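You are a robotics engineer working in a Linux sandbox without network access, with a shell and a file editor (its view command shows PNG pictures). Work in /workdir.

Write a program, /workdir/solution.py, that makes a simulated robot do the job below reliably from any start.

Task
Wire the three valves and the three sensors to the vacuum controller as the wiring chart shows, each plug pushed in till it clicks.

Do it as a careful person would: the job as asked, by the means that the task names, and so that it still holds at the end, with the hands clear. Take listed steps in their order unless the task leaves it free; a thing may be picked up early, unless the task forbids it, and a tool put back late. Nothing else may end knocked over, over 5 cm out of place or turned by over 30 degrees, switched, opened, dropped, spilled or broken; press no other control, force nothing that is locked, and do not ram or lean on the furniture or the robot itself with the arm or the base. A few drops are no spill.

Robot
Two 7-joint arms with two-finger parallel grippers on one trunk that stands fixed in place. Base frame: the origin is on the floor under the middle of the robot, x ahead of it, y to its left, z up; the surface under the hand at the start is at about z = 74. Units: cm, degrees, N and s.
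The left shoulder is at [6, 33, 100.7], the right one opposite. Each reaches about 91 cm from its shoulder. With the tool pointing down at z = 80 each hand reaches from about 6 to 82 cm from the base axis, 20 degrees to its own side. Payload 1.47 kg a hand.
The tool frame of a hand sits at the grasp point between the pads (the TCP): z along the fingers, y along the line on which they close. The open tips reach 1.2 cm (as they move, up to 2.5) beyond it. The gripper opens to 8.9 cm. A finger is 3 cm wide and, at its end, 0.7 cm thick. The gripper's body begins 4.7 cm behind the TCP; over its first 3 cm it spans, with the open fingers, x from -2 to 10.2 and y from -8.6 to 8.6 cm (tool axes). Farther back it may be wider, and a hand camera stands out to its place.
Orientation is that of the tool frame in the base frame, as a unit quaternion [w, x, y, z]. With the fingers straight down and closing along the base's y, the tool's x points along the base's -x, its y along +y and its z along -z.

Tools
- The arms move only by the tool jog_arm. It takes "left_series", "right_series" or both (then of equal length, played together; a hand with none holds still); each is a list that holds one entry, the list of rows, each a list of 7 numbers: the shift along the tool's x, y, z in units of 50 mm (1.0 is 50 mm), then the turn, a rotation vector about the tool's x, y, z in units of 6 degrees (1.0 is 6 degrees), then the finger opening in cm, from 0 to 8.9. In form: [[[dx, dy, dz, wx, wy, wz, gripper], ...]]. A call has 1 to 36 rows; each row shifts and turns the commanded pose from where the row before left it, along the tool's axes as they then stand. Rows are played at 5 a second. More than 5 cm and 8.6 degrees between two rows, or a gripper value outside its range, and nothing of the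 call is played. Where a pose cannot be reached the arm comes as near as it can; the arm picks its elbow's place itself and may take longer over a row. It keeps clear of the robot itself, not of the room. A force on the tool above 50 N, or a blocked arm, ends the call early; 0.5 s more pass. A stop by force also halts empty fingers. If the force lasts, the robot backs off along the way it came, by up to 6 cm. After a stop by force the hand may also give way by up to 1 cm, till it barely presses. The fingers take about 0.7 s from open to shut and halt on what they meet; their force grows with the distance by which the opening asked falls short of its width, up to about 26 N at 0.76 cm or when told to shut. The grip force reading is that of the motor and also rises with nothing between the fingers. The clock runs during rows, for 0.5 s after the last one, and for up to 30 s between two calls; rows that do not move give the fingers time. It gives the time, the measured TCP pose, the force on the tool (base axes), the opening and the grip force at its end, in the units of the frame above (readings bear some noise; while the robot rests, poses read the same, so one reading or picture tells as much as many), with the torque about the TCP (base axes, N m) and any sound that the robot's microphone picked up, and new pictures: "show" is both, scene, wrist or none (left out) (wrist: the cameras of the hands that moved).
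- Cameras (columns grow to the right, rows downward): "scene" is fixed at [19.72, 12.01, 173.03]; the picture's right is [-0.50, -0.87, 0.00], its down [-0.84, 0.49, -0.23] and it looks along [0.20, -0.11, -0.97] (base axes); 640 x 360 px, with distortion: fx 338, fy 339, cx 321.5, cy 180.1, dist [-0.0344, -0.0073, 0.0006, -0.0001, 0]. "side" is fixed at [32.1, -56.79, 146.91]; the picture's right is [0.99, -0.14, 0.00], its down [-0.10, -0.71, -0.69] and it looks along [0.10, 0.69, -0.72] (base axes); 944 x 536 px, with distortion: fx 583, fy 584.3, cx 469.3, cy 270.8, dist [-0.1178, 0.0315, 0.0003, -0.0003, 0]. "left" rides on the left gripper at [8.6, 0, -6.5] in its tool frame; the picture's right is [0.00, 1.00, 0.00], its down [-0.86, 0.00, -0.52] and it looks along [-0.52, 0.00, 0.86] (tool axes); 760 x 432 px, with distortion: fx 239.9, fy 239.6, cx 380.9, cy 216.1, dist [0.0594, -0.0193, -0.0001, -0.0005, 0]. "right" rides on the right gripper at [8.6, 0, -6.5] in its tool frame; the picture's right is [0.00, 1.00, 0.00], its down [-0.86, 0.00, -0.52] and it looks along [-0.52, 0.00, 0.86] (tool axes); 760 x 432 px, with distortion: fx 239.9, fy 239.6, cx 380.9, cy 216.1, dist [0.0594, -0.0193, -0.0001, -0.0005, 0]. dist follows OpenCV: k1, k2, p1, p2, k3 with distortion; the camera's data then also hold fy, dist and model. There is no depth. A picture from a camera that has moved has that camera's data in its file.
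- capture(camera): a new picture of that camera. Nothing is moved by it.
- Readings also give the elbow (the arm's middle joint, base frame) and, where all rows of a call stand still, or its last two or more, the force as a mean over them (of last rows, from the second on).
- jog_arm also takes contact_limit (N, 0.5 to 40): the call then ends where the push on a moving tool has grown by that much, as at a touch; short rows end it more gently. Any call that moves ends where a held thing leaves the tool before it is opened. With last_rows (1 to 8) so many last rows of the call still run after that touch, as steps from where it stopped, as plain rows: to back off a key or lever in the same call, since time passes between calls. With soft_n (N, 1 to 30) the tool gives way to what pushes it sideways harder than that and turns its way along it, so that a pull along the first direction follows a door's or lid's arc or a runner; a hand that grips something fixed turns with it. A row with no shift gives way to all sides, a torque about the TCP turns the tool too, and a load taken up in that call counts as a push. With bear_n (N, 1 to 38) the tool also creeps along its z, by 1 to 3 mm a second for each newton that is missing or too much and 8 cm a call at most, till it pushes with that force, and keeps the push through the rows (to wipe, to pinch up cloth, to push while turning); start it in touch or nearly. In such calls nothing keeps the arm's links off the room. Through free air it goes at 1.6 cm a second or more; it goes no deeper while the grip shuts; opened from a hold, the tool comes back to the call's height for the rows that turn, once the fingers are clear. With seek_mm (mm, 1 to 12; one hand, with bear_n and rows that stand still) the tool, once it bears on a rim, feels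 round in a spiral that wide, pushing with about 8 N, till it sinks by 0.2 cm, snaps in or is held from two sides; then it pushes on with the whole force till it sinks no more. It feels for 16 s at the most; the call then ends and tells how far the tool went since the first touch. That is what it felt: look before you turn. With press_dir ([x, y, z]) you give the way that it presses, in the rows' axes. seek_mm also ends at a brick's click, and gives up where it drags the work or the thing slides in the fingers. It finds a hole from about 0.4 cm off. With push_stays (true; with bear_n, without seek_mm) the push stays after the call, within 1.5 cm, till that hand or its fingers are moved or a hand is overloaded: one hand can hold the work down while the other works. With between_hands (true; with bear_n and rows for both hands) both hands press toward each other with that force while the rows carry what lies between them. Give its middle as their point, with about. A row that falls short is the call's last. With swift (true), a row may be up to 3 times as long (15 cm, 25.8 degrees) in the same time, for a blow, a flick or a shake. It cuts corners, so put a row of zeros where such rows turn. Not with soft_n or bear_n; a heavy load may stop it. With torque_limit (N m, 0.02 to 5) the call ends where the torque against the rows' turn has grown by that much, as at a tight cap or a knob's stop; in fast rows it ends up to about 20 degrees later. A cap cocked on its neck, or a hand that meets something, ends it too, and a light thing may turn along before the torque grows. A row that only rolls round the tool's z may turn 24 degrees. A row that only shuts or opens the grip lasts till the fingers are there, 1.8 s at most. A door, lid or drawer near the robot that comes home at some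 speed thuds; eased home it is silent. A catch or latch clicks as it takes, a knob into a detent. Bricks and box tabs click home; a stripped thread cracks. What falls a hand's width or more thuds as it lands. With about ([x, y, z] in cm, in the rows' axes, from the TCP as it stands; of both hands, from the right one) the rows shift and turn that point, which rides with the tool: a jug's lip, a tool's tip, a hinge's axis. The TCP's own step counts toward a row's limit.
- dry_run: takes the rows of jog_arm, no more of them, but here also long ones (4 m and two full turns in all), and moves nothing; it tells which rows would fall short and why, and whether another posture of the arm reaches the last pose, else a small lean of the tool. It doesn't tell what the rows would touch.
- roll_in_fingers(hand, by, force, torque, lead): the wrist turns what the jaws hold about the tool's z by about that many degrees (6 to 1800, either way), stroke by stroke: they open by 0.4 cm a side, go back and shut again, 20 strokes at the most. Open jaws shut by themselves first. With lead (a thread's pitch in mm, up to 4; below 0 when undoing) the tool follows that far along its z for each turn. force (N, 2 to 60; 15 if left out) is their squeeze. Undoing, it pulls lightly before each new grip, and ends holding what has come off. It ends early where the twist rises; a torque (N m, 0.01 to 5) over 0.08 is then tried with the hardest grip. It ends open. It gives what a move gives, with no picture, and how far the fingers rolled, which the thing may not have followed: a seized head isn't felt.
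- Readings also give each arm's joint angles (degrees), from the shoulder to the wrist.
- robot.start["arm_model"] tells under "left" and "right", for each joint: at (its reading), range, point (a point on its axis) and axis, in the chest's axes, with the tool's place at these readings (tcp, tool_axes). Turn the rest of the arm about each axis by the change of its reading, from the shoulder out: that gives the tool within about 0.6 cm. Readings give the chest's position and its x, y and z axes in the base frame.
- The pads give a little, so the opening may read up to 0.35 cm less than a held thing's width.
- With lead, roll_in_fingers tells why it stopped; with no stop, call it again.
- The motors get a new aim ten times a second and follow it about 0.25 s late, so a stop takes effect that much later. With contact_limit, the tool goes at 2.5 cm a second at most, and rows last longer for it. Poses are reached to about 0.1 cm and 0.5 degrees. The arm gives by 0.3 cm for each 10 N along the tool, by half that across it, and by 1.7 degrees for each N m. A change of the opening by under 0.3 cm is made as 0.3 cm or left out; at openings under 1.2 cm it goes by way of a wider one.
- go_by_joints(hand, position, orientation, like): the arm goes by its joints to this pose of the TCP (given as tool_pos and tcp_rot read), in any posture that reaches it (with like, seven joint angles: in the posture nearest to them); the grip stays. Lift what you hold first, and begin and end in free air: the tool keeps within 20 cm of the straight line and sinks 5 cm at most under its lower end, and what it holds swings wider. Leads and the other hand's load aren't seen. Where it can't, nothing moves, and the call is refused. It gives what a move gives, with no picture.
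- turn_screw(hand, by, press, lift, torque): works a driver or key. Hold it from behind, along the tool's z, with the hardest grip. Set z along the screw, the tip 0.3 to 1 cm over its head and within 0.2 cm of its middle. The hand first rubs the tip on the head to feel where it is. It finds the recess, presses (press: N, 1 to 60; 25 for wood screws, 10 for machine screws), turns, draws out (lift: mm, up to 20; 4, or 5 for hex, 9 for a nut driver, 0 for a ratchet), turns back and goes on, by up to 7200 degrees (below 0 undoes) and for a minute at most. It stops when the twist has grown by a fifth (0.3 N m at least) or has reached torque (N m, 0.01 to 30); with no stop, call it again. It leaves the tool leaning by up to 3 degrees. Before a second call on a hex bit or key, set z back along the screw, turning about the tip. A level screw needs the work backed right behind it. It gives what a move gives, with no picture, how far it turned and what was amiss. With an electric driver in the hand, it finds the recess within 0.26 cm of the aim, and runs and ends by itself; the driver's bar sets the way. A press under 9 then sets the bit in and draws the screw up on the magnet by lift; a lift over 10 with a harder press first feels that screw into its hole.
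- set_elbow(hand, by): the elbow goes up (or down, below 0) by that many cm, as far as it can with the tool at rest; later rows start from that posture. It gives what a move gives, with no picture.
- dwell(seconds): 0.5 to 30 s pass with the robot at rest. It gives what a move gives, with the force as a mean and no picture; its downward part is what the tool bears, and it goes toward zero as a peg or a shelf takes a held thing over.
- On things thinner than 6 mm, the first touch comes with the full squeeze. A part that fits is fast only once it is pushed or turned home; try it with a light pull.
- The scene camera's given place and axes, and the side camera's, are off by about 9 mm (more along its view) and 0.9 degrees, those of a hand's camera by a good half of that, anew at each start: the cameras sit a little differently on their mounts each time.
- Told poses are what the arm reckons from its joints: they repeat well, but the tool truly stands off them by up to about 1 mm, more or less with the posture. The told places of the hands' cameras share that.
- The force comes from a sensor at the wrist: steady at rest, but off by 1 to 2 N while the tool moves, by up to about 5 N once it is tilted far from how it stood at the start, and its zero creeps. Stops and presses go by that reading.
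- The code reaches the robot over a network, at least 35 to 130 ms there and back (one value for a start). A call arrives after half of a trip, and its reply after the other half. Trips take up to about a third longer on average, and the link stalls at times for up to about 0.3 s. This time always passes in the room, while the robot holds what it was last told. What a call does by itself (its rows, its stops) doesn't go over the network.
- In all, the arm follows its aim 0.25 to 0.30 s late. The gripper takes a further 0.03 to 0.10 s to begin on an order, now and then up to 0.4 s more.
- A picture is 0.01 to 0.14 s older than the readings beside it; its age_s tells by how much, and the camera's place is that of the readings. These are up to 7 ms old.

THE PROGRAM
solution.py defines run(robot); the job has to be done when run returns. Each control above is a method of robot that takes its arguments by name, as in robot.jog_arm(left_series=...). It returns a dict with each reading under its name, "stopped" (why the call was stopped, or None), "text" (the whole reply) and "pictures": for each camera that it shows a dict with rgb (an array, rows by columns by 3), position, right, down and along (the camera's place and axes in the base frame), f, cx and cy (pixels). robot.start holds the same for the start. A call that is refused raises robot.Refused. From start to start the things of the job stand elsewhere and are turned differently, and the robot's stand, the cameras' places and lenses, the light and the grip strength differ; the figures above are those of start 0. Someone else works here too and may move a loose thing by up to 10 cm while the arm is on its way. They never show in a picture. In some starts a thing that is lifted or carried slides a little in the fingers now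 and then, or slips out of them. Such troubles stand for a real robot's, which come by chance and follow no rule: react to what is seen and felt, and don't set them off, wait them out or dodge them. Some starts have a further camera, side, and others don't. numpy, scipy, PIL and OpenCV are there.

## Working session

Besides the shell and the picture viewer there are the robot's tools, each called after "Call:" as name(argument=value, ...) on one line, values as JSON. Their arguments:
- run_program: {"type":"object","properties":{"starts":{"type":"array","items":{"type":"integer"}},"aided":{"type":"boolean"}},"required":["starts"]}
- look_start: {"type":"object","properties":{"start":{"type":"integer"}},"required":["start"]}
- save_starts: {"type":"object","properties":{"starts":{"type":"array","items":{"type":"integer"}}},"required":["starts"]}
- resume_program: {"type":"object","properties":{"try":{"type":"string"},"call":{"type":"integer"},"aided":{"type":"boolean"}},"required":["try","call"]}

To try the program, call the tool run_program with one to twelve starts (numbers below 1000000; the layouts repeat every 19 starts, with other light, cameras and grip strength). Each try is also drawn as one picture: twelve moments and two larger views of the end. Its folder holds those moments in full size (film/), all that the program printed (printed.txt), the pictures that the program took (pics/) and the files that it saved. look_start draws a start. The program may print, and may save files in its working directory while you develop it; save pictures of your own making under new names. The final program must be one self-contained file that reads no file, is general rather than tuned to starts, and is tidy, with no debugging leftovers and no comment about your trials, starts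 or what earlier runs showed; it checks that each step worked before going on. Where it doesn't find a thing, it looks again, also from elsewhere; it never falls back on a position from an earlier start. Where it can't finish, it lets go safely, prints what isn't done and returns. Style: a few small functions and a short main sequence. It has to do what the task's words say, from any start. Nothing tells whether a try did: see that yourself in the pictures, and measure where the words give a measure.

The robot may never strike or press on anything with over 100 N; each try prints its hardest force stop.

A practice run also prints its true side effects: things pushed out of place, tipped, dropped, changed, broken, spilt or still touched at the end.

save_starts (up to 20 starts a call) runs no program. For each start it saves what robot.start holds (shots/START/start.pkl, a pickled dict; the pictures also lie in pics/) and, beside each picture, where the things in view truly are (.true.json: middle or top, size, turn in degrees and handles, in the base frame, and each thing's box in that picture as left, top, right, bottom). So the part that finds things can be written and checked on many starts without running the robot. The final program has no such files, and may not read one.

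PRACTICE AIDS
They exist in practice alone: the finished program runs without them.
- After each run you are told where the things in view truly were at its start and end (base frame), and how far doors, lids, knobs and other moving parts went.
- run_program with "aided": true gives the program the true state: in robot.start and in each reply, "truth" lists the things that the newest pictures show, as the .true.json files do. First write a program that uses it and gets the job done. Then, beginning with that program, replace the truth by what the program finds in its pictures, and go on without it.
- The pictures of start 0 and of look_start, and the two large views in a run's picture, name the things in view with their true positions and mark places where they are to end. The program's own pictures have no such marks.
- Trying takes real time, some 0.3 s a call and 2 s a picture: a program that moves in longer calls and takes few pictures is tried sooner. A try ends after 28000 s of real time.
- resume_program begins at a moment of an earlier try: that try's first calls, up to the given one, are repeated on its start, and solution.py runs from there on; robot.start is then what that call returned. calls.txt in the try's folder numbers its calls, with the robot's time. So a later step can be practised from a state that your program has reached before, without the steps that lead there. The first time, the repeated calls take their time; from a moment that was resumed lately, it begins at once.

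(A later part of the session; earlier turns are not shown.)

```bash
cd /workdir/dev && cat e_station.py
```

```text
# ---------------------------------------------------------------- one hand's work

SEARCH_POSES = (33, 10, 100), (27, 4, 104), (40, 0, 104), (33, 18, 106)
SOCKET_POSES = (-9, 5, 12.5, -25), (-9, 17, 12.5, 0), (-4.2, 20.6, 6.5, 0), (-4.2, 13, 6.5, 0), (-4.2, 5.7, 6.5, 0)
CHART_POSES = (-2, 5, 17), (1, 0, 19), (1, 10, 17), (-4, -4, 19), (3, 5, 15)
SURVEY_POSES = (-13, 13, 27), (-12, 5, 25), (-12, 21, 25), (-10, 13, 22), (-15, 17, 30), (-15, 8, 30)


class Station:
    """One hand, the colour of its leads (sign: +1 orange, -1 blue) and the sockets as that hand measures them."""

    def __init__(self, robot, side, sign):
        self.arm, self.sign, self.name = Arm(robot, side), sign, "valve" if sign > 0 else "sensor"
        self.pin = 1.0 if sign > 0 else 1.4
        self.bench, self.links, self.clicked, self.filled = BENCH_Z, None, [], []
        self.tried, self.must_shift, self.chance = [], False, np.random.default_rng(0)

    def at(self, ahead, left, up):
        """A point given from the middle of the socket row, and its height over the bench."""
        return self.row.place + turned(self.row.yaw) @ [ahead, left, up - SOCKET_Z]

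    def over(self, point, height):
        return np.array([point[0], point[1], self.bench + height])

    def level(self, turn=0.0, pitch=0.0):
        return down(self.row.yaw + turn, pitch)

    def rise(self):
        """Let go and lift the hand clear, giving way to any cord that catches on a finger."""
        arm = self.arm
        arm.set_grip(max(arm.grip, AJAR))
        zero, rot, floor = arm.force, arm.rot, arm.pos[2]
        for _ in range(8):
            if arm.pos[2] > self.bench + CLEAR_Z - 1 or arm.move(self.over(arm.pos, CLEAR_Z), rot, step=0.6, contact_limit=5):
                return
            log('  RISE SNAG', arm.pos[2] - self.bench, arm.force - zero)
            way = arm.force - zero + self.chance.normal(size=3)
            eased = arm.pos + 2 * way / np.linalg.norm(way)
            arm.move([*eased[:2], max(eased[2], floor + 2)], rot, 2 * AJAR + 1 - arm.grip, step=0.5, contact_limit=4)
        raise Stuck("a cord has caught on the hand")

    def park(self):
        self.rise()
        self.arm.move([30, 42 * self.sign, 102], down(), OPEN)

    def find_sockets(self):
        """Find the socket row, and with it how the hand's camera sits on its mount."""
        arm = self.arm
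        for attempt, (x, y, z) in enumerate(SEARCH_POSES):
            arm.move([x, y * self.sign, z], down(0, -25), OPEN)
            self.row, pictures = spot_row(arm.look()), []
            if not self.row:
                continue
            for ahead, left, up, pitch in SOCKET_POSES:
                arm.move(self.at(ahead - 0.5 * attempt, left * self.sign, up + 0.5 * attempt), self.level(0, pitch))
                pictures.append(arm.look().picture)
            fit = calibrate(pictures, [arm.pos + arm.rot @ (FINGERTIP * [1, side, 1]) for side in (-1, 1)], self.row)
            arm.move(self.over(arm.pos, CLEAR_Z), self.level())
            if fit:
                arm.mount, self.row, self.sockets = fit
                self.bench, self.ahead = self.row.place[2] - SOCKET_Z, heading(self.row.yaw)
                return
        raise Stuck("the sockets were not found")

    def find_links(self):
        """Read the chart that leans behind the controller."""
        points = sheet(self.at(20, 0, 13.5), -turned(self.row.yaw) @ Y, -0.3 * self.ahead - 0.954 * Z, 84, 40, 10)
        for ahead, left, up in CHART_POSES:
            self.arm.move(self.at(ahead, left * self.sign, up + SOCKET_Z), self.level(0, -50), OPEN)
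            self.links = read_chart(self.arm.look(), self.sign, points)
            log('chart', self.links, pic='chart')
            if self.links:
                return
        raise Stuck("the chart could not be read")

    def seated(self, index):
        """The pose of a plug that is home in this socket."""
        return Pose(self.sockets[index] - PLUG_HALF * self.ahead, self.row.yaw)

    def loose_plugs(self, view, middle, width, depth, scale):
        places = sheet(self.over(middle, PLUG_R), -Y, -X, width, depth, scale)
        return find_plugs(view, self.sign, places[(places - self.row.place) @ self.ahead < -1.8])

    def survey(self, attempt):
        """Look over the bench and check that the plugs that have clicked are still in."""
        ahead, left, up = SURVEY_POSES[attempt % len(SURVEY_POSES)]
        self.arm.move(self.at(ahead, left * self.sign, up), self.level(), AJAR)
        view = self.arm.look()
        self.filled = [i for i in self.clicked if view.mean(view.colour(self.sign), self.seated(i), BODY) > 0.6]
        log('survey', attempt, self.filled, np.array([view.mean(view.colour(self.sign), self.seated(i), BODY) for i in self.clicked]), 'WARN' * (self.filled != self.clicked), pic='survey')
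        return view

    def leads(self, view, anchors, before):
        """The two ends of each unfinished lead in view. A plugged end comes first; before are the plugs of an earlier look."""
        loose = 6 - len(self.filled)
        plugs = self.loose_plugs(view, self.at(-16, 15 * self.sign, 0), 68, 32, 4)[:loose]
        ends = [self.seated(i) for i in anchors] + plugs
        log('  plugs', len(plugs), loose, [(p.place[:2] - self.row.place[:2], int(p.yaw)) for p in plugs], 'WARN' * (len(plugs) < loose))
        if len(ends) < 2:
            return []
        misfits, cords = trace_cords(view, self.sign, ends, self.bench + 0.3)
        misfits -= 3 * np.array([[abreast(a, b) for b in ends] for a in ends])
        misfits[:len(anchors)] += [4 * any(alike(end, plug) for plug in before) for end in ends]
        misfits = np.pad(misfits, (0, loose - len(plugs)), constant_values=12)
        pairs = min(pairings(list(range(len(misfits)))), key=lambda pairs: sum(misfits[pair] for pair in pairs))
        log('  pairs', pairs, np.array([misfits[p] for p in pairs]), 'margin', min([sum(misfits[p] for p in q) for q in pairings(list(range(len(misfits)))) if q[0] != pairs[0]] + [99]) - sum(misfits[p] for p in pairs))
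        return [(Plug(*ends[a], cords[a, b]), Plug(*ends[b], cords[b, a])) for a, b in pairs if b < len(ends)]

    def first_step(self, lead, link, k):
        """What comes of beginning a lead with its plug k. Its partner stays behind, 8 to 16 cm to the side."""
        plug, side = lead[k], curl(lead[k])
        socket = link[int(side > 0)]
        apart = (lead[1 - k].place - self.sockets[socket])[1] * side
        swing = 0 if apart > 11 else (70 if side == self.sign else 30) * side
        cost = (max(apart - 8, 3 * (4 - apart), 0) / 14) ** 2 + (side != self.sign) * (2.0 if swing else 0.3)
        landing = self.sockets[socket] - 9 * self.ahead + side * np.clip(apart, 8.5, 16) * Y
        taken = [slid(end, -by).place for end in lead for by in (0, 2)]
        return Step(plug, socket, swing, cost, taken, landing, hanging_cord(*self.sockets[list(link)], self.ahead))

    def choose(self, view, leads):
        """The step to go on with, so that few plugs come to lie under or against cords."""
        links = [link for link in self.links if link[0] not in self.filled]
        wired = [hanging_cord(*self.sockets[list(link)], self.ahead) for link in self.links if link not in links]
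        steps = {(a, b, k): self.first_step(lead, link, k) for a, lead in enumerate(leads) for b, link in enumerate(links) for k in (0, 1)}
        coloured = view.coloured()
        crowding = {key: 20 * view.mean(coloured, step.plug, BESIDE) for key, step in steps.items()}

        def cost(keys):
            plan = [steps[key] for key in keys]
            total = crowding[keys[0]] + sum(step.cost + sum(4 * nearness(step.landing, cord) for cord in wired) for step in plan)
            for step, later in combinations(plan, 2):
                total += 4 * nearness(later.landing, step.cord) + 3 * nearness(later.taken, step.cord) + 2 * nearness(step.landing, later.taken)
            return total

        orders = product(permutations(range(len(leads))), permutations(range(len(links))), product((0, 1), repeat=len(leads)))
        best = min((list(zip(*order)) for order in orders), key=cost)
        log('PLAN', [(steps[k].socket, int(steps[k].swing), (steps[k].plug.place - self.row.place)[:2].round(), round((steps[k].landing - self.row.place)[1])) for k in best], cost(best))
        return steps[best[0]]

    def intrusion(self, grip):
        """How deep the fingers would run into the plugs that stand out of the rig, or their linkage into the rig."""
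        def depth(points, length, width):
            along, across, _ = abs((np.array(points) - grip.place) @ turned(grip.yaw)).T
            return np.minimum(length - along, width - across).max()

        plugs = [self.sockets[i] - d * self.ahead for i in self.filled + [5] * (self.sign < 0) for d in (1.5, 2.5, 3.5)]
        face = [self.at(0, left, 0) for left in range(-28, 29)]
        return max(0, depth(face, 2.2, 7.0), depth(plugs + face, 2.4, 3.35))

    def pinch(self, grip, rot, height):
        """Come down with shut fingers, spread them close over the plug or cord, and close them on it."""
        arm = self.arm
        arm.move(self.over(grip.place, 16), rot, SHUT)
        if arm.move(self.over(grip.place, height + 1.7), rot, step=0.5, contact_limit=4):
            arm.set_grip(AJAR)
            arm.move(self.over(grip.place, height), rot, step=0.2, contact_limit=4)
        log('  pinch', arm.pos - self.over(grip.place, height), 'TOUCH' * bool(arm.pos[2] > self.bench + height + 0.15))
        if arm.pos[2] > self.bench + height + 0.5:
            return False
        arm.set_grip(SHUT)
        log('  width', arm.width, arm.force)
        return arm.width > 0.15

    def turn_to(self, grip, turn):
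        """Turn the hand over a grip, counted toward the hand's own side; the turn reached, or None if it falls far short."""
        if -90 < turn < 150:
            self.arm.move(self.over(grip.place, CLEAR_Z), self.level(turn * self.sign))
            short = self.arm.tilt_from(self.level(turn * self.sign))
            log('  turn', turn, short, level=1 if abs(short[2]) > 2 else 2)
            if np.linalg.norm(short) < 12:
                return turn + short[2] * self.sign

    def turn_of(self, pose):
        return wrapped(pose.yaw - self.row.yaw) * self.sign

    def pick(self, plug, anchored):
        """Lift a plug by its body if it lies clear; if not, shift it to a clear place. True if it is in the hand."""
        self.arm.move(self.over(plug.place + 7 * self.ahead, CLEAR_Z), self.level(0, 12), AJAR)
        view = self.arm.look()
        near = self.loose_plugs(view, plug.place, 4, 4, 6)
        if not near:
            log('hover NOTHING', pic='hover')
            return False
        plug = Plug(*min(near, key=lambda other: np.linalg.norm(other.place - plug.place)), plug.cord)
        others = other_leads(view, plug)
        holds = [slid(plug, -back) for back in (0.9, 0.5, 1.3)]
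        crowding = [view.mean(others, hold, FINGERS) + self.intrusion(hold) + 0.003 * (k > 0) for k, hold in enumerate(holds)]
        hold, clear = holds[np.argmin(crowding)], min(crowding) < 0.015 + 0.005 * len(self.tried) and not self.must_shift
        log('hover', plug.place[:2] - self.row.place[:2], round(plug.yaw), 'crowding', 100 * np.array(crowding), 'pin', 100 * view.mean(others, plug, PIN), pic='hover', plug=plug)
        turn = self.turn_to(hold, self.turn_of(plug)) if clear else None
        if turn is not None:
            return self.lift(hold, self.level(turn * self.sign), view.mean(others, plug, PIN) > 0.04)
        self.slide(*self.plan_shift(view, others, plug, self.bends(plug) if anchored else self.slides(plug)))
        return False

    def lift(self, hold, rot, covered):
        """Grasp a plug and raise it; one whose pin is covered by a cord is drawn back first."""
        arm = self.arm
        if not (self.pinch(hold, rot, GRASP_Z) and 1.1 < arm.width < 1.45):
            log('  BADGRASP')
            self.must_shift = True
            self.rise()
            return False
        self.drop, self.source = arm.pos[2] - self.bench - PLUG_R, (arm.pos, rot)
        drawn = not covered or self.carry(arm.pos + 0.3 * Z - 2.5 * heading(hold.yaw), rot)
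        if drawn and self.carry(self.over(arm.pos, CARRY_Z), rot):
            return True
        log('  LIFT STOPPED', arm.pos[2] - self.bench, arm.force, arm.width)
        self.put_back()
        return False

    def slides(self, plug):
        """(goal, cost, pivot, spin, shift) of the ways to move a plug of a loose lead; one that points far off is turned too."""
        spin = 0 if -35 < self.turn_of(plug) < 110 else -self.sign * np.clip(self.turn_of(plug), -70, 70)
        shifts = [shift for shift in sheet(np.zeros(3), X, Y, 24, 24, 0.7).reshape(-1, 3) if np.linalg.norm(shift) > 3]
        return [(Pose(plug.place + shift, plug.yaw + spin), 0.02 * np.linalg.norm(shift), plug.place, spin, shift) for shift in shifts]

    def bends(self, plug):
        """The same for a lead that is plugged in at its other end: its free leg turns about the cord's bend.

        The cord springs back, most of all when its bend is tightened, so the hand turns it further.
        """
        pivot, opening, ways = plug.cord[30], -curl(plug), []
        for angle in (*range(-45, -14, 5), *range(15, 101, 5)):
            goal = Pose(pivot + turned(angle * opening) @ (plug.place - pivot), plug.yaw + angle * opening)
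            spin = (angle + (5 if angle > 0 else -25) + 3 * np.sign(angle) * len(self.tried)) * opening
            ways.append((goal, 0.004 * abs(spin) + 0.5 * (angle < 0), pivot, spin, np.zeros(3)))
        return ways

    def plan_shift(self, view, others, plug, ways):
        """The grip, its height, and the hand's move and spin that take a plug to a clear place by one of the ways."""
        places = sheet(plug.place, Y, X, 56, 56, 4)
        room = ndi.distance_transform_edt(view.sample(ndi.maximum_filter(others, 2), places) < 0.5) / 4

        def lack(points, needed):
            found = ndi.map_coordinates(room, 4 * (np.reshape(points, (-1, 3)) - places[0, 0])[:, :2].T, order=1)
            return max(needed - found.min(), 0)

        def goal_cost(goal):
            ahead, left, _ = (goal.place - self.row.place) @ turned(self.row.yaw)
            turn = self.turn_of(goal)
            excess = ahead + 8, -21 - ahead, abs(left) - 30, -left * self.sign, (-45 - turn) / 20, (turn - 130) / 20
            return 0.5 * lack(slid(goal, -0.3).place, 4) + np.maximum(excess, 0).sum()

        ways = sorted(((cost + goal_cost(goal), *way) for goal, cost, *way in ways), key=lambda way: way[0])[:60]
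        plans = []
        for grip in grips_along(view, plug):
            clutter, off = view.mean(others, grip, FINGERS), np.linalg.norm(grip.place - slid(plug, -0.5).place)
            grip_cost = 15 * clutter + 3 * self.intrusion(grip) + 0.04 * off + 0.5 * sum(nearness(grip.place, p) for p in self.tried)
            for cost, pivot, spin, shift in ways:
                move = pivot + turned(spin) @ (grip.place - pivot) + shift - grip.place
                path_cost = 0.3 * lack(grip.place + np.outer(np.linspace(0.2, 1, 12), move), 2.2)
                plans.append((cost + grip_cost + path_cost, grip, GRASP_Z + 0.3 * (off < 1.8 and clutter > 0.01), move, spin))
        log('  SHIFT', *[('grip %.1f' % np.linalg.norm(p[1].place - plug.place), 'move', p[3][:2], 'spin', int(p[4]), 'cost', p[0], 'clutter', 100 * view.mean(others, p[1], FINGERS)) for p in [min(plans, key=lambda plan: plan[0])]][0])
        return min(plans, key=lambda plan: plan[0])[1:]

    def slide(self, grip, height, move, spin):
        """Pinch a plug or its cord, with the hand whichever way round leaves the wrist room, and slide it over the bench."""
        arm, spin = self.arm, spin * self.sign
        turns = self.turn_of(grip), wrapped(self.turn_of(grip) + 180)
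        for turn in sorted(turns, key=lambda turn: not -50 < turn + spin < 170):
            turn = self.turn_to(grip, turn)
            if turn is not None:
                break
        if turn is not None and self.pinch(grip, self.level(turn * self.sign), height):
            start = self.over(arm.pos, GRASP_Z + 0.6)
            arm.move(start, arm.rot, step=0.3, contact_limit=4)
            arm.move(start + move, self.level(min(turn + spin, 170) * self.sign), step=0.35, contact_limit=3.5)
            log('  shifted', arm.pos - start, turn, spin, arm.tilt_from(self.level(turn * self.sign))[2] * self.sign, arm.width, arm.force)
        self.tried.append(grip.place)
        self.must_shift = False
        self.rise()

    def carry(self, pos, rot):
        """Take the held plug along gently; False if it snags or is lost."""
        return self.arm.move(pos, rot, step=0.6, contact_limit=5) and self.arm.width > 1.0

    def put_back(self):
        arm, (pos, rot) = self.arm, self.source
        log('  PUTBACK', arm.width)
        if arm.width > 1.0:
            if np.linalg.norm((arm.pos - pos)[:2]) > 1:
                self.carry(self.over(arm.pos, CARRY_Z), arm.rot)
                self.carry(self.over(pos, CARRY_Z), rot)
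            self.carry(self.over(arm.pos, GRASP_Z + 0.3), arm.rot)
        self.must_shift = True
        self.rise()

    def held_ahead(self):
        """How far the held plug's middle is ahead of the TCP; None if the plug is missing or hangs askew."""
        arm = self.arm
        view = arm.look()
        points = sheet(arm.pos + arm.rot @ [-1, 0, self.drop - 0.6], -arm.rot @ X, arm.rot @ Y, 8, 0.3, 50)
        line = view.sample(view.colour(self.sign), points).mean(0) > 0.5
        labels, runs = ndi.label(line)
        run = np.nonzero(labels == np.bincount(labels[line]).argmax())[0] / 50 - 3 if runs else [0]
        log('inhand', run[0], run[-1], run[-1] - run[0], arm.width, pic='hand', drop=self.drop, arm=arm)
        return (run[0] + run[-1]) / 2 + 0.25 if 2.4 < run[-1] - run[0] < 3.8 else None

    def press(self, home, zero, shallow):
        """Push toward home in short steps that give way to side forces and tilt; True at the click.

        The full force is used only within shallow of home, where the pin has to be in its hole.
        """
        arm = self.arm
        for _ in range(30):
            force = arm.force - zero
            push, gap = -force @ self.ahead, (home - arm.pos) @ self.ahead
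            if push > (18 if gap > shallow else 38) or gap < -0.5:
                break
            advance = 0.25 + max(0, gap - self.pin - 0.15) * (push < 1.5)
            shift = advance * self.ahead + 0.035 * (force + push * self.ahead) + 0.04 * (push > 1.5) * Z
            righted = Rotation.from_rotvec(-0.7 * arm.tilt_from(self.level()), degrees=True).as_matrix() @ arm.aim_rot
            moved = arm.move(arm.aim + shift, righted, loaded=True)
            log('     p', arm.pos - home, arm.force - zero, arm.tilt_from(self.level()), arm.width, arm.clicked, level=2)
            if arm.clicked or not moved:
                break
        clicked = arm.clicked
        log('  press', clicked, arm.pos - home, arm.force - zero, 'peak', push)
        arm.move(arm.pos, self.level())
        return clicked or arm.clicked

    def feel_in(self, home, zero):
        """Feel for the hole round the place where the pin has met the rim, then press."""
        arm = self.arm
        arm.move(home - (self.pin + 0.4) * self.ahead, self.level())
        arm.move(arm.aim, arm.aim_rot, rest=8, bear_n=9, press_dir=[-1, 0, 0], seek_mm=5)
        log('  SEEK', arm.pos - home, arm.force, arm.tilt_from(self.level()), arm.clicked)
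        return arm.clicked or self.press(home, zero, self.pin - 0.3)

    def shove(self, index, zero):
        """Push a plug that sits in its socket's mouth home from behind, with the fingers shut round its sleeve."""
        arm = self.arm
        home = self.sockets[index] + (self.drop - 0.3) * Z - (2 * PLUG_HALF + 1.5) * self.ahead
        arm.set_grip(AJAR)
        arm.move(home - (self.pin + 0.2) * self.ahead, self.level(), step=0.5, contact_limit=5)
        arm.set_grip(SHUT)
        log('  SHOVE', arm.width, arm.force)
        return self.press(home, zero, self.pin + 1)

    def mate(self, index):
        """Line the held plug up with the socket before it and push it in; True at the click."""
        arm, reach = self.arm, self.held_ahead()
        if reach is None or not 0.3 < reach < 1.9:
            log('  BADHOLD')
            return False
        home = self.sockets[index] + self.drop * Z - (reach + PLUG_HALF) * self.ahead
        start = home - (self.pin + 0.4) * self.ahead
        for _ in range(3):
            arm.move(start, self.level())
            if np.linalg.norm((start - arm.pos)[1:]) < 0.06:
                break
        zero = arm.force
        if self.press(home, zero, self.pin - 0.3):
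            return True
        if (home - arm.pos) @ self.ahead > self.pin - 0.3 and self.feel_in(home, zero):
            return True
        reach = self.held_ahead()
        entered = reach is not None and (self.sockets[index] - arm.pos) @ self.ahead - reach - PLUG_HALF < self.pin - 0.3
        return entered and self.shove(index, zero)

    def insert(self, index, swing):
        """Carry the held plug to a socket and plug it in; if that fails, put it back."""
        before = self.sockets[index] + self.drop * Z - (2 * PLUG_HALF + self.pin + 0.8) * self.ahead
        above = self.over(before, CARRY_Z)
        if swing:
            self.carry(above, self.level(swing))
        arrived = self.carry(above, self.level()) and self.carry(before, self.level())
        log('  carried', self.arm.pos - before, self.arm.force, self.arm.width, 'CARRY STOPPED' * (not arrived))
        if arrived and self.mate(index):
            self.clicked = sorted({*self.clicked, index})
            self.rise()
            log('INSERT', index, True, 'time', DBG['t'])
            return True
        if arrived:
            self.carry(before, self.level())
        self.put_back()
        return False

    def wire(self):
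        """Plug in end after end, looking anew each time, until all six sockets are filled."""
        failures, before = 0, []
        for _ in range(50):
            view = self.survey(failures)
            if len(self.filled) == 6:
                return
            if failures > 13:
                break
            begun = [(a, b) for link in self.links for a, b in permutations(link) if a in self.filled and b not in self.filled]
            leads, done = self.leads(view, [a for a, _ in begun], before), False
            if begun and leads and alike(leads[0][0], self.seated(begun[0][0])):
                log('SECOND', begun[0][0], (leads[0][1].place - self.row.place)[:2].round(), int(leads[0][1].yaw))
                done = self.pick(leads[0][1], True) and self.insert(begun[0][1], 0)
            elif leads and not begun:
                before, step = [plug for lead in leads for plug in lead], self.choose(view, leads)
                done = self.pick(step.plug, False) and self.insert(step.socket, step.swing)
            failures, self.tried = (0, []) if done else (failures + 1, self.tried)
        raise Stuck(f"{6 - len(self.filled)} of their 6 plugs are not in")

    def work(self):
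        """Do what is left of this hand's part; False, with the reason printed, if it cannot be finished."""
        try:
            try:
                if not self.links:
                    self.find_sockets()
                    self.find_links()
                self.wire()
            finally:
                self.park()
        except (Stuck, self.arm.robot.Refused) as trouble:
            log('FAIL', trouble)
            print(f"The {self.name}s are not wired: {trouble}")
            return False
        return True


def run(robot):
    log_start(robot)
    valves, sensors = Station(robot, "left", 1), Station(robot, "right", -1)
    valves.park()
    sensors.park()
    valves_wired = valves.work()
    sensors.work()
    if valves_wired:
        valves.work()
```

```bash
cd /workdir/dev && cat b_rig.py c_chart.py dbg.py; cat /workdir/build.sh; cat /workdir/summ.py /workdir/recs.py
```

```text
# ---------------------------------------------------------------- the socket row

def label_pattern(scale):
    y, z = sheet(np.array([0, 1.8]), np.array([-1, 0]), np.array([0, -1]), 56, 3.6, scale).transpose(2, 0, 1)
    bars = (abs(y) > 0.45) & (abs(y) < 11.3) & (z > 2.7)
    tags = (abs(abs(y)[..., None] - SOCKET_Y[:3]).min(-1) < 1.65) & (z > 1.45)
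    return ((bars | tags) * np.sign(y)).astype(np.float32)


def spot_row(view):
    """The rough pose of the socket row, from the pattern of its coloured labels; None if it is not seen."""
    tint, pattern, best, row = view.tint(), label_pattern(4), 0.5, None
    for yaw in range(-12, 13, 3):
        for x in np.arange(35, 80, 0.4):
            points = sheet(np.array([x, 0, BENCH_Z + SOCKET_Z + 1.8]), -turned(yaw) @ Y, -Z, 110, 4.6, 4)
            _, score, _, (u, v) = cv2.minMaxLoc(cv2.matchTemplate(view.sample(tint, points), pattern, cv2.TM_CCORR_NORMED))
            if score > best:
                best, row = score, Pose(points[v + len(pattern) // 2, u + pattern.shape[1] // 2] - 1.8 * Z, yaw)
    log('spot', best, row)
    return row


def peak(score):
    """The highest value of a map and its place (column, row) from the map's middle, between pixels."""
    v, u = np.unravel_index(score[1:-1, 1:-1].argmax(), score[1:-1, 1:-1].shape)
    around = score[v:v + 3, u:u + 3]
    fine = [np.clip((c - a) / max(2 * (2 * b - a - c), 1e-9), -0.5, 0.5) for a, b, c in (around[1], around[:, 1])]
    return around[1, 1], np.array([u + 1, v + 1]) + fine - (np.array(score.shape[::-1]) - 1) / 2


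def fingertips(fingers):
    """Pixels of the two open fingertips, in a picture where only the fingers are dark."""
    tips = []
    for left in (215, 440):
        part = cv2.resize(fingers[230:320, left:left + 110], None, fx=4, fy=4, interpolation=cv2.INTER_CUBIC)
        dark = part < (np.percentile(part, 5) + np.percentile(part, 70)) / 2
        labels, _ = ndi.label(dark)
        rows, columns = np.nonzero(labels == np.bincount(labels[dark]).argmax())
        top = np.sort(rows)[100] - 3
        tips.append([left + (columns[rows < top + 28].mean() - 1.5) / 4, 230 + (top - 2) / 4])
    return np.array(tips)


def socket_pattern(index, scale):
    """A valve's socket is a bright ring, the others are dark holes."""
    r = np.linalg.norm(sheet(np.zeros(3), X, Y, 1.3, 1.3, scale), axis=-1)
    ring, hole = np.exp(-((r - 0.36) / 0.09) ** 2), -1 / (1 + np.exp((r - (0.35 if index < 6 else 0.25)) / 0.04))
    return (ring if index < 3 else hole).astype(np.float32)


def socket_pixels(view, sockets, yaw, fingers, reach):
    """(index, pixel) of each socket that this view shows within reach of where it is expected."""
    grey, found, across = view.grey(), [], -turned(yaw) @ Y
    for index, socket in enumerate(sockets):
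        sight = socket - view.place
        if sight @ heading(yaw) < 0.5 * np.linalg.norm(sight):
            continue
        points = sheet(socket, across, -Z, 1.3 + 2 * reach, 1.3 + 2 * reach, 20)
        score, (u, v) = peak(cv2.matchTemplate(view.sample(grey, points), socket_pattern(index, 20), cv2.TM_CCOEFF_NORMED))
        centre = socket + (u * across - v * Z) / 20
        free = view.sample(fingers, sheet(centre, across, -Z, 1.3, 1.3, 5)).min() > 0.5 * np.median(fingers)
        if free and score > (0.45 if index < 3 else 0.75):
            found.append((index, view.project(centre)))
    return found


def calibrate(pictures, tip_places, row):
    """The camera's mount, the row's pose and its sockets, fitted to the pictures; None if they fit badly.

    tip_places are where the fingertips were for the last picture.
    """
    fingers = np.max([View(picture, np.zeros(6)).grey() for picture in pictures], 0)
    tips = fingertips(fingers)

    def sockets(q):
        return q[6:9] + np.outer(SOCKET_Y + q[10:], turned(q[9]) @ Y)

    def errors(q, seen):
        views = [View(picture, q[:6]) for picture in pictures]
        pixels = [view.project(sockets(q)[index]) - pixel for view, found in zip(views, seen) for index, pixel in found]
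        return np.concatenate([q[:3] / 5, q[3:6], q[10:] / 0.3, *3 * (views[-1].project(tip_places) - tips), *pixels])

    q = np.r_[np.zeros(6), row.place, row.yaw, np.zeros(12)]
    for reach in (0.9, 0.5, 0.3):
        seen = [socket_pixels(View(picture, q[:6]), sockets(q), q[9], fingers, reach) for picture in pictures]
        q = least_squares(errors, q, args=(seen,), loss="soft_l1").x
    log('cal', q[:10], [len(x) for x in seen], errors(q, seen)[22:].std(), np.median(abs(errors(q, seen)[18:])))
    if sum(map(len, seen)) >= 14 and np.median(abs(errors(q, seen)[18:])) < 0.6:
        return q[:6], Pose(q[6:9], q[9]), sockets(q)


# ---------------------------------------------------------------- the wiring chart

STROKES = {
    "A": [(0, 10), (5, 0), (8, 7), (2, 7), (8, 7), (10, 10)],
    "B": [(0, 5), (7, 5), (9, 2), (7, 0), (0, 0), (0, 10), (7, 10), (10, 7), (7, 5)],
    "C": [(10, 2), (7, 0), (3, 0), (0, 3), (0, 7), (3, 10), (7, 10), (10, 8)],
    "1": [(1, 2), (5, 0), (5, 10), (0, 10), (10, 10)],
    "2": [(0, 2), (3, 0), (7, 0), (10, 2), (9, 4), (0, 9), (0, 10), (10, 10)],
    "3": [(0, 2), (3, 0), (7, 0), (9, 2), (8, 4), (4, 5), (8, 5), (10, 7), (7, 10), (3, 10), (0, 8)],
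}


def glyph(ink):
    """The largest blot of ink, scaled to a standard size and contrast."""
    labels, blots = ndi.label(ink)
    if not blots:
        return np.zeros(400)
    blot = (labels == np.bincount(labels[ink]).argmax()).astype(np.uint8)
    shape = cv2.resize(blot[ndi.find_objects(blot)[0]].astype(np.float32), (20, 20), interpolation=cv2.INTER_AREA)
    shape = cv2.GaussianBlur(shape, (0, 0), 1.2).ravel()
    return (shape - shape.mean()) / (20 * shape.std() + 1e-6)


def spell(inks, characters):
    """Which of the characters each picture shows, each being used once; None if that is unclear."""
    types = [cv2.polylines(np.zeros((140, 140), np.uint8), [10 * np.int32(STROKES[c]) + 20], False, 1, 24) for c in characters]
    match = np.array([glyph(ink) for ink in inks]) @ np.array([glyph(ink > 0) for ink in types]).T
    best, second = sorted(permutations(range(3)), key=lambda order: -match[range(3), order].sum())[:2]
    log('  spell', characters, best, match[range(3), best], match[range(3), best].sum() - match[range(3), second].sum())
    return best if match[range(3), best].sum() > match[range(3), second].sum() + 0.25 else None


def chart_rows(grey, tint, level):
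    """(letter, digit) as ink, for each coloured square with a line that leads to a numbered box."""
    labels, _ = ndi.label(tint > level)
    for k, (rows, columns) in enumerate(ndi.find_objects(labels), 1):
        shape = ndi.binary_fill_holes(labels[rows, columns] == k)
        thickness = shape.sum(0)
        size, length = thickness.max(), len(thickness)
        if size < 16 or not 2 < length / size < 4.5:
            continue
        square = ndi.binary_opening(shape, np.ones((size // 2, size // 2)))
        if square.any() and thickness[:size].mean() > 0.7 * size and thickness[-length // 3:].max() < 0.4 * size:
            letter = ndi.binary_erosion(square, iterations=2) & (tint[rows, columns] < 0.5 * tint[rows, columns][square].max())
            middle = columns.stop + 0.5 * square.sum() / size, rows.start + np.nonzero(shape[:, -5:])[0].mean()
            box = cv2.getRectSubPix(grey, (int(0.75 * size), int(0.85 * size)), middle)
            yield letter, box < (box.min() + box.max()) / 2


def read_chart(view, sign, points):
    """The pairs of sockets that the chart joins with leads of one colour; None if it cannot be read."""
    grey, tint = view.sample(view.grey(), points), sign * view.sample(view.tint(), points)
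    for level in (0.15, 0.11, 0.08, 0.2):
        rows = list(chart_rows(grey, tint, level))
        log('  chart rows', level, len(rows))
        if len(rows) == 3:
            letters, digits = (spell(inks, characters) for inks, characters in zip(zip(*rows), ("ABC", "123")))
            if letters and digits:
                return [(a, 3 + k) if sign > 0 else (6 + k, 9 + a) for a, k in zip(letters, digits)]


# ---- development logging ----
import pickle
np.set_printoptions(precision=2, suppress=True, linewidth=250)
DBG = dict(n=0, last=None, recs=[], t=0)
def _fmt(a):
    if isinstance(a, (float, np.floating)): return '%.2f' % a
    if isinstance(a, (list, tuple)): return '(' + ' '.join(_fmt(x) for x in a) + ')'
    return str(a)
def log(*a, level=1, pic=None, **kw):
    line = ' '.join(_fmt(x) for x in a)
    if pic:
        DBG['n'] += 1
        name = '%03d_%s' % (DBG['n'], pic)
        line = '[%s] ' % name + line
        r = DBG['last']
        arm = kw.pop('arm', None)
        p = list(r['pictures'].values())[0]
        rec = dict(name=name, pic={k: v for k, v in p.items() if k != 'rgb'}, jpg=cv2.imencode('.png', p['rgb'][:, :, ::-1])[1], truth=r.get('truth'),
                   mount=DBG.get('mount'), pos=DBG['pose'][0], rot=DBG['pose'][1], call=DBG['calls'], kw={k: (tuple(v) if isinstance(v, tuple) else v) for k, v in kw.items()})
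        with open('recs.pkl', 'ab') as f: pickle.dump(rec, f)
        if r.get('truth'):
            P = [t for t in r['truth'] if 'plug' in t['name']]
            at = kw['plug'].place if kw.get('plug') else arm.pos + arm.rot @ [-1, 0, 2] if arm else None
            if at is not None and P:
                t = min(P, key=lambda t: np.linalg.norm(t['centre'] - at))
                if np.linalg.norm(t['centre'] - at) < 2:
                    if arm: line += ' TRUE %s yaw %s tilt %s' % ((t['centre'] - arm.pos) @ arm.rot, t['yaw'], t['tilt'])
                    else: line += ' TRUE %s dyaw %.0f tilt %s' % ((t['centre'] - at) @ turned(kw['plug'].yaw), wrapped(2 * (t['yaw'] - 90 - kw['plug'].yaw)) / 2, t['tilt'])
    with open('log.txt', 'a') as f: f.write('%s%4d %s\n' % ('#' if level > 1 else ' ', DBG.get('calls', 0), line))
def log_start(robot):
    DBG['calls'] = 0
    def wrap(name):
        fn = getattr(robot, name)
        def call(*a, **k):
            r = fn(*a, **k); DBG['calls'] += 1
            if name == 'capture': DBG['last'] = r
            elif name != 'dry_run':
                DBG['t'] = r.get('time')
                if r['stopped']: log('      stop:', str(r['stopped'])[:120], level=2)
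                extra = [l for l in r['text'].split('\n') if not l.startswith(('time', 'left', 'right', 'chest'))]
                if extra: log('      >', ' | '.join(extra)[:260], level=2)
            return r
        setattr(robot, name, call)
    for n in ('jog_arm', 'capture', 'dwell', 'go_by_joints', 'dry_run', 'set_elbow'): wrap(n)
    look = Arm.look
    def look2(self):
        DBG['mount'] = self.mount; DBG['pose'] = self.pos, self.rot
        return look(self)
    Arm.look = look2
cd /workdir
if [ "$1" = final ]; then
  cat dev/a_base.py dev/b_rig.py dev/c_chart.py dev/d_leads.py dev/e_station.py | grep -v -E '^\s*log(_start)?\(|#DBG' > solution.py
else
  cat dev/a_base.py dev/b_rig.py dev/c_chart.py dev/d_leads.py dev/e_station.py dev/dbg.py > solution.py
fi
import sys,glob,re
run=sys.argv[1]; only=[a for a in sys.argv[2:] if a.isdigit()]
for d in sorted(glob.glob('/workdir/runs/%s_start*'%run),key=lambda d:int(d.split('start')[-1])):
    if only and d.split('start')[-1] not in only: continue
    try: L=[l for l in open(d+'/log.txt') if not l.startswith('#')]
    except FileNotFoundError: continue
    ok=sum('INSERT' in l and 'True' in l for l in L)
    peaks=[float(l.split('peak')[1]) for l in L if 'peak' in l]
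    sec=[re.sub(r'\s+',' ',l.split('SECOND')[1].strip()) for l in L if 'SECOND' in l]
    print('==',d.split('/')[-1],'ok',ok,'calls',L[-1].split()[0],'peak',max(peaks or [0]),'shifts',sum('SHIFT' in l for l in L), '| '+' | '.join(re.sub(r'(\d\.\d)\d',r'\1',x) for x in sec) if '-s' in sys.argv else '')
    for l in L:
        if re.search(r'FAIL|STOPPED|SNAG|LOST|TOUCH|BAD|PUTBACK|SEEK|SHOVE|press False|NOTHING|WARN|chart None'+('|SHIFT|shifted' if '-v' in sys.argv else ''),l): print('  ',re.sub(r'\s+',' ',l.strip())[:110])
        m=re.search(r'margin (-?[\d.]+)',l)
        if m and float(m.group(1))<3: print('  ',l.strip()[:100])
import sys, pickle, cv2, numpy as np
def load(run):
    out=[]
    with open('/workdir/runs/%s/recs.pkl'%run,'rb') as f:
        while True:
            try: r=pickle.load(f)
            except EOFError: break
            r['pic']['rgb']=cv2.imdecode(r['jpg'],1)[:,:,::-1]
            out.append(r)
    return out
if __name__=='__main__':
    # recs.py run cols scale [crop] names...
    run,cols,sc=sys.argv[1],int(sys.argv[2]),float(sys.argv[3])
    R=load(run); keys=sys.argv[4:]
    crop=None
    if keys and keys[0].startswith('crop'):
        crop=[int(x) for x in keys[0][5:].split(',')]; keys=keys[1:]
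    ims=[]
    for r in R:
        if any((k.isdigit() and int(r['name'][:3])==int(k)) or (not k.isdigit() and k in r['name']) for k in keys):
            im=r['pic']['rgb'][:,:,::-1]
            if crop: im=im[crop[1]:crop[3],crop[0]:crop[2]]
            im=cv2.resize(np.ascontiguousarray(im),None,fx=sc,fy=sc,interpolation=cv2.INTER_AREA if sc<1 else cv2.INTER_CUBIC)
            cv2.putText(im,r['name'],(5,15),0,.5,(0,255,255),1); ims.append(im)
    while len(ims)%cols: ims.append(np.zeros_like(ims[0]))
    cv2.imwrite('/workdir/v/z.png',np.vstack([np.hstack(ims[i:i+cols]) for i in range(0,len(ims),cols)]))
```

```bash
cd /workdir && grep -n "" runs/014_start11/log.txt | grep -v "     p \|plug score" | tail -150 | cut -c1-260
```

```text
314:  332   pinch [ 0.04 -0.    0.01] 
315:  333   width 1.29 [ 0.3  0.5 -0.2]
316:  336   carried [ 0.   -0.01  0.  ] [ 0.2  0.4 -0.4] 1.29 
317:  337 [039_hand] inhand -0.92 1.98 2.90 1.29
325:# 347       > heard: snap
327:  347   press True [-0.13  0.01  0.04] [-11.3  -1.    0.3] peak 11.20
328:  350 INSERT 11 True time 623.90
329:  352 [040_survey] survey 0 (7 8 9 11) [0.96 0.95 0.97 0.98] 
332:  352   plugs 2 2 (([ -3.55 -11.92] -28) ([ -4.25 -13.92] -54)) 
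333:  352   pairs ((0 1)) [12.08] margin 86.92
334:  352 PLAN ((6 -70 [ -4. -14.] -12)) 11.38
337:  354 [041_hover] hover [ -4.36 -13.96] -59 crowding [179.13 188.14 142.74] pin 40.23 TRUE [0.2  0.04 0.08] dyaw -2 tilt 98
338:  354   SHIFT grip 10.4 move [-11.43   4.29] spin 0 cost 1.22 clutter 0.00
339:# 355   turn 64.55 [-0.16 -0.04 -0.02]
340:  359   pinch [-0.01  0.01 -0.01] 
341:  360   width 0.17 [ 0.4  0.2 -0.4]
342:  362   shifted [-11.34   4.21   0.02] 64.57 0 0.00 0.17 [ 0.3  0.1 -0.6]
343:  366 [042_survey] survey 1 (7 8 9 11) [0.96 0.97 0.97 0.97] 
346:  366   plugs 2 2 (([-14.28  -7.07] -22) ([-14.46  -9.05] -49)) 
347:  366   pairs ((0 1)) [3.9] margin 95.10
348:  366 PLAN ((10 0 [-14.  -7.] -9)) 9.44
351:  368 [043_hover] hover [-14.37  -7.03] -22 crowding [12.8  14.33 10.88] pin 0.00 TRUE [ 0.23  0.1  -0.02] dyaw -2 tilt 89
352:  368   SHIFT grip 7.6 move [-5.71 -1.43] spin 0 cost 0.40 clutter 0.00
353:# 369   turn 24.53 [ 0.11 -0.02 -0.41]
354:  373   pinch [-0.06 -0.08  0.01] 
355:  374   width 0.26 [ 0.1  0.4 -0.5]
356:  376   shifted [-5.65 -1.45  0.02] 24.95 0 0.34 0.26 [ 0.4  0.2 -0.8]
357:  380 [044_survey] survey 2 (7 8 9 11) [0.98 0.98 0.98 0.97] 
360:  380   plugs 2 2 (([-19.47 -10.  ] -46) ([-19.7   -7.76] -14)) 
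361:  380   pairs ((0 1)) [25.] margin 74.00
362:  380 PLAN ((6 -70 [-20.  -8.] -10)) 8.13
365:  382 [045_hover] hover [-19.73  -7.77] -13 crowding [ 9.   10.01  8.29] pin 0.00 TRUE [ 0.19  0.1  -0.02] dyaw -2 tilt 89
366:  382   SHIFT grip 1.2 move [2.86 2.86] spin 0 cost 1.44 clutter 8.34
367:# 383   turn 13.00 [ 0.34 -0.04 -0.09]
368:# 387       stop: stopped in row 7 (right hand): the force on the tool changed by as much as was asked; the commanded pose now lies on the
369:# 387       > stopped in row 7 (right hand): the force on the tool changed by as much as was asked; the commanded pose now lies on the row's line, as far along as the tool got
370:  387   pinch [-0.01 -0.05  0.79] TOUCH
371:  391 [046_survey] survey 3 (7 8 9 11) [0.97 0.96 0.98 0.98] 
374:  391   plugs 2 2 (([-19.6  -10.19] -50) ([-19.64  -7.9 ] -14)) 
375:  391   pairs ((0 1)) [25.] margin 74.00
376:  391 PLAN ((6 -70 [-20.  -8.] -10)) 7.90
379:  393 [047_hover] hover [-19.64  -7.86] -16 crowding [8.98 9.69 8.31] pin 0.00 TRUE [ 0.2   0.1  -0.02] dyaw -1 tilt 89
380:  393   SHIFT grip 2.0 move [8.57 7.14] spin 0 cost 1.71 clutter 7.73
381:# 394   turn 15.49 [ 0.21 -0.14 -0.01]
382:# 398       stop: stopped in row 8 (right hand): the force on the tool changed by as much as was asked; the commanded pose now lies on the
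383:# 398       > stopped in row 8 (right hand): the force on the tool changed by as much as was asked; the commanded pose now lies on the row's line, as far along as the tool got
384:  398   pinch [0.04 0.07 0.68] TOUCH
385:  402 [048_survey] survey 4 (7 8 9 11) [0.95 0.95 0.97 0.96] 
388:  402   plugs 2 2 (([-19.59 -10.23] -49) ([-19.53  -7.98] -16)) 
389:  402   pairs ((0 1)) [25.] margin 74.00
390:  402 PLAN ((6 -70 [-20. -10.] -10)) 9.86
393:  404 [049_hover] hover [-19.61 -10.21] -50 crowding [16.29 11.97 20.22] pin 0.00 TRUE [0.2  0.08 0.08] dyaw 0 tilt 99
394:  404   SHIFT grip 1.2 move [ 1.43 -2.86] spin 0 cost 0.35 clutter 0.25
395:# 405   turn 50.11 [ 0.05  0.1  -0.08]
396:  409   pinch [-0.01 -0.12  0.12] 
397:  410   width 1.25 [ 0.1 -0.1 -0.5]
398:  412   shifted [ 1.51 -2.78  0.02] 50.20 0 -0.05 1.25 [ 0.1  0.1 -0.8]
399:  416 [050_survey] survey 5 (7 8 9 11) [0.94 0.95 0.96 0.97] 
402:  416   plugs 2 2 (([-18.11 -13.04] -47) ([-18.  -10.6] -10)) 
403:  416   pairs ((0 1)) [7.69] margin 91.31
404:  416 PLAN ((6 -70 [-18. -13.] -11)) 8.86
406:  418 [051_hover] hover [-18.15 -13.  ] -47 crowding [12.68  8.74 16.36] pin 0.00 TRUE [0.18 0.01 0.18] dyaw 0 tilt 99
407:  418   SHIFT grip 1.2 move [-1.43 -2.86] spin 0 cost 0.28 clutter 0.01
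408:# 419   turn 47.04 [-0.05 -0.11  0.03]
409:  423   pinch [ 0.   -0.04  0.05] 
410:  424   width 1.29 [ 0.2  0.2 -0.3]
411:  426   shifted [-1.47 -2.84 -0.02] 47.02 0 -0.00 1.29 [ 0.3  0.3 -0.9]
412:  430 [052_survey] survey 6 (7 8 9 11) [0.96 0.95 0.97 0.97] 
415:  430   plugs 2 2 (([-19.55 -15.92] -49) ([-19.3  -13.56] -14)) 
416:  430   pairs ((0 1)) [25.] margin 74.00
417:  430 PLAN ((6 0 [-19. -14.] -16)) 7.31
420:  432 [053_hover] hover [-19.33 -13.55] -14 crowding [8.54 8.21 8.59] pin 0.00 TRUE [ 0.19  0.08 -0.02] dyaw -1 tilt 90
421:  432   SHIFT grip 1.2 move [1.43 2.86] spin 0 cost 1.31 clutter 3.51
422:# 433   turn 13.82 [-0.04 -0.34  0.05]
423:# 437       stop: stopped in row 9 (right hand): the force on the tool changed by as much as was asked; the commanded pose now lies on the
424:# 437       > stopped in row 9 (right hand): the force on the tool changed by as much as was asked; the commanded pose now lies on the row's line, as far along as the tool got
425:  437   pinch [0.1  0.06 0.6 ] TOUCH
426:  441 [054_survey] survey 7 (7 8 9 11) [0.95 0.96 0.97 0.97] 
429:  441   plugs 2 2 (([-19.6  -16.05] -52) ([-19.31 -13.6 ] -13)) 
430:  441   pairs ((0 1)) [25.] margin 74.00
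431:  441 PLAN ((6 0 [-19. -14.] -16)) 6.95
434:  443 [055_hover] hover [-19.36 -13.61] -14 crowding [8.12 7.91 8.46] pin 0.00 TRUE [ 0.24  0.05 -0.02] dyaw -1 tilt 90
435:  443   SHIFT grip 1.2 move [1.43 2.86] spin 0 cost 1.75 clutter 3.17
436:# 444   turn 14.24 [ 0.06 -0.47  0.12]
437:# 448       stop: stopped in row 8 (right hand): the force on the tool changed by as much as was asked; the commanded pose now lies on the
438:# 448       > stopped in row 8 (right hand): the force on the tool changed by as much as was asked; the commanded pose now lies on the row's line, as far along as the tool got
439:  448   pinch [0.1  0.01 0.64] TOUCH
440:  452 [056_survey] survey 8 (7 8 9 11) [0.97 0.97 0.97 0.97] 
443:  452   plugs 2 2 (([-19.73 -15.98] -49) ([-19.42 -13.65] -14)) 
444:  452   pairs ((0 1)) [25.] margin 74.00
445:  452 PLAN ((6 0 [-19. -14.] -16)) 7.40
448:  454 [057_hover] hover [-19.4  -13.62] -14 crowding [8.44 8.19 8.64] pin 0.00 TRUE [ 0.17  0.04 -0.02] dyaw -1 tilt 90
449:  454   SHIFT grip 1.6 move [7.14 5.71] spin 0 cost 2.10 clutter 8.30
450:# 455   turn 14.30 [ 0.21 -0.14 -0.06]
451:# 459       stop: stopped in row 7 (right hand): the force on the tool changed by as much as was asked; the commanded pose now lies on the
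452:# 459       > stopped in row 7 (right hand): the force on the tool changed by as much as was asked; the commanded pose now lies on the row's line, as far along as the tool got
453:  459   pinch [0.12 0.08 0.75] TOUCH
454:  463 [058_survey] survey 9 (7 8 9 11) [0.97 0.97 0.98 0.98] 
457:  463   plugs 2 2 (([-19.68 -15.93] -49) ([-19.36 -13.63] -13)) 
458:  463   pairs ((0 1)) [25.] margin 74.00
459:  463 PLAN ((6 0 [-19. -14.] -16)) 7.47
462:  465 [059_hover] hover [-19.4  -13.64] -14 crowding [8.99 9.06 9.19] pin 0.00 TRUE [ 0.27  0.08 -0.02] dyaw -2 tilt 90
463:  465   SHIFT grip 1.2 move [1.43 2.86] spin 0 cost 2.52 clutter 3.83
464:# 466   turn 14.12 [ 0.21 -0.14 -0.12]
465:# 470       stop: stopped in row 8 (right hand): the force on the tool changed by as much as was asked; the commanded pose now lies on the
466:# 470       > stopped in row 8 (right hand): the force on the tool changed by as much as was asked; the commanded pose now lies on the row's line, as far along as the tool got
467:  470   pinch [ 0.09 -0.    0.72] TOUCH
468:  474 [060_survey] survey 10 (7 8 9 11) [0.95 0.96 0.96 0.97] 
471:  474   plugs 2 2 (([-19.74 -15.94] -50) ([-19.39 -13.65] -15)) 
472:  474   pairs ((0 1)) [25.] margin 74.00
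473:  474 PLAN ((6 0 [-20. -16.] -14)) 9.25
476:  476 [061_hover] hover [-19.75 -15.92] -50 crowding [13.9  10.11 16.36] pin 0.00 TRUE [0.22 0.11 0.08] dyaw 1 tilt 99
477:  476   SHIFT grip 8.5 move [4.29 5.71] spin 0 cost 0.54 clutter 0.00
478:# 477   turn 50.60 [-0.1   0.05  0.05]
479:  481   pinch [-0.06 -0.01 -0.  ] 
480:  482   width 0.23 [ 0.   0.4 -0.7]
481:  484   shifted [4.29 5.72 0.01] 50.56 0 -0.00 0.23 [-0.2 -0.1 -1. ]
482:  488 [062_survey] survey 11 (7 8 9 11) [0.94 0.95 0.96 0.97] 
485:  488   plugs 2 2 (([-17.12 -11.23] -63) ([-16.07  -9.21] -25)) 
486:  488   pairs ((0 1)) [5.25] margin 93.75
487:  488 PLAN ((6 -70 [-17. -11.] -10)) 9.40
490:  490 [063_hover] hover [-17.18 -11.21] -65 crowding [13.92 10.59 15.04] pin 0.00 TRUE [0.26 0.06 0.18] dyaw -1 tilt 99
491:  490   SHIFT grip 12.7 move [5.71 4.29] spin 0 cost 0.68 clutter 0.00
492:# 491   turn 47.53 [-0.2  -0.16 -0.  ]
493:  495   pinch [ 0.06 -0.   -0.01] 
494:  496   width 0.20 [ 0.   0.  -0.7]
495:  498   shifted [ 5.67  4.36 -0.04] 47.53 0 0.00 0.20 [-0.3  0.2 -1.1]
496:  502 [064_survey] survey 12 (7 8 9 11) [0.95 0.94 0.96 0.96] 
499:  502   plugs 2 2 (([-13.53  -6.22] -41) ([-15.31  -7.89] -83)) 
500:  502   pairs ((0 1)) [5.01] margin 93.99
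501:  502 PLAN ((10 0 [-14.  -6.] -8)) 7.95
504:  504 [065_hover] hover [-13.56  -6.13] -39 crowding [7.14 6.66 7.37] pin 0.00 TRUE [ 0.16  0.02 -0.02] dyaw -1 tilt 89
505:# 505   turn 39.08 [ 0.11 -0.04 -0.43]
506:# 509       stop: stopped in row 7 (right hand): the force on the tool changed by as much as was asked; the commanded pose now lies on the
507:# 509       > stopped in row 7 (right hand): the force on the tool changed by as much as was asked; the commanded pose now lies on the row's line, as far along as the tool got
508:  509   pinch [0.08 0.09 1.05] TOUCH
509:  509   BADGRASP
510:  513 [066_survey] survey 13 (7 8 9 11) [0.96 0.96 0.97 0.97] 
513:  513   plugs 2 2 (([-13.48  -6.22] -39) ([-15.17  -7.92] -79)) 
514:  513   pairs ((0 1)) [4.58] margin 94.42
515:  513 PLAN ((10 0 [-13.  -6.] -8)) 8.01
518:  515 [067_hover] hover [-13.55  -6.15] -41 crowding [7.93 7.25 8.32] pin 0.00 TRUE [ 0.21  0.09 -0.02] dyaw 1 tilt 89
519:  515   SHIFT grip 1.2 move [2.86 1.43] spin 0 cost 0.40 clutter 1.38
520:# 516   turn 40.60 [ 0.2  -0.44 -0.25]
521:  520   pinch [-0.02  0.03  0.06] 
522:  521   width 1.25 [-0.2  0.1 -0.7]
523:  523   shifted [ 2.77  1.4  -0.  ] 40.85 0 -0.25 1.25 [ 0.   0.1 -0.8]
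524:  527 [068_survey] survey 14 (7 8 9 11) [0.97 0.96 0.97 0.96] 
525:  529 FAIL 2 of their 6 plugs are not in
526:  531 [069_survey] survey 0 (0 1 2 3 4 5) [1. 1. 1. 1. 1. 1.] 
```

```bash
cd /workdir && python3 recs.py 014_start11 3 1.4 crop=200,60,580,330 41 43 45 49 51 53 61 65 67
```

```text
(no output)
```

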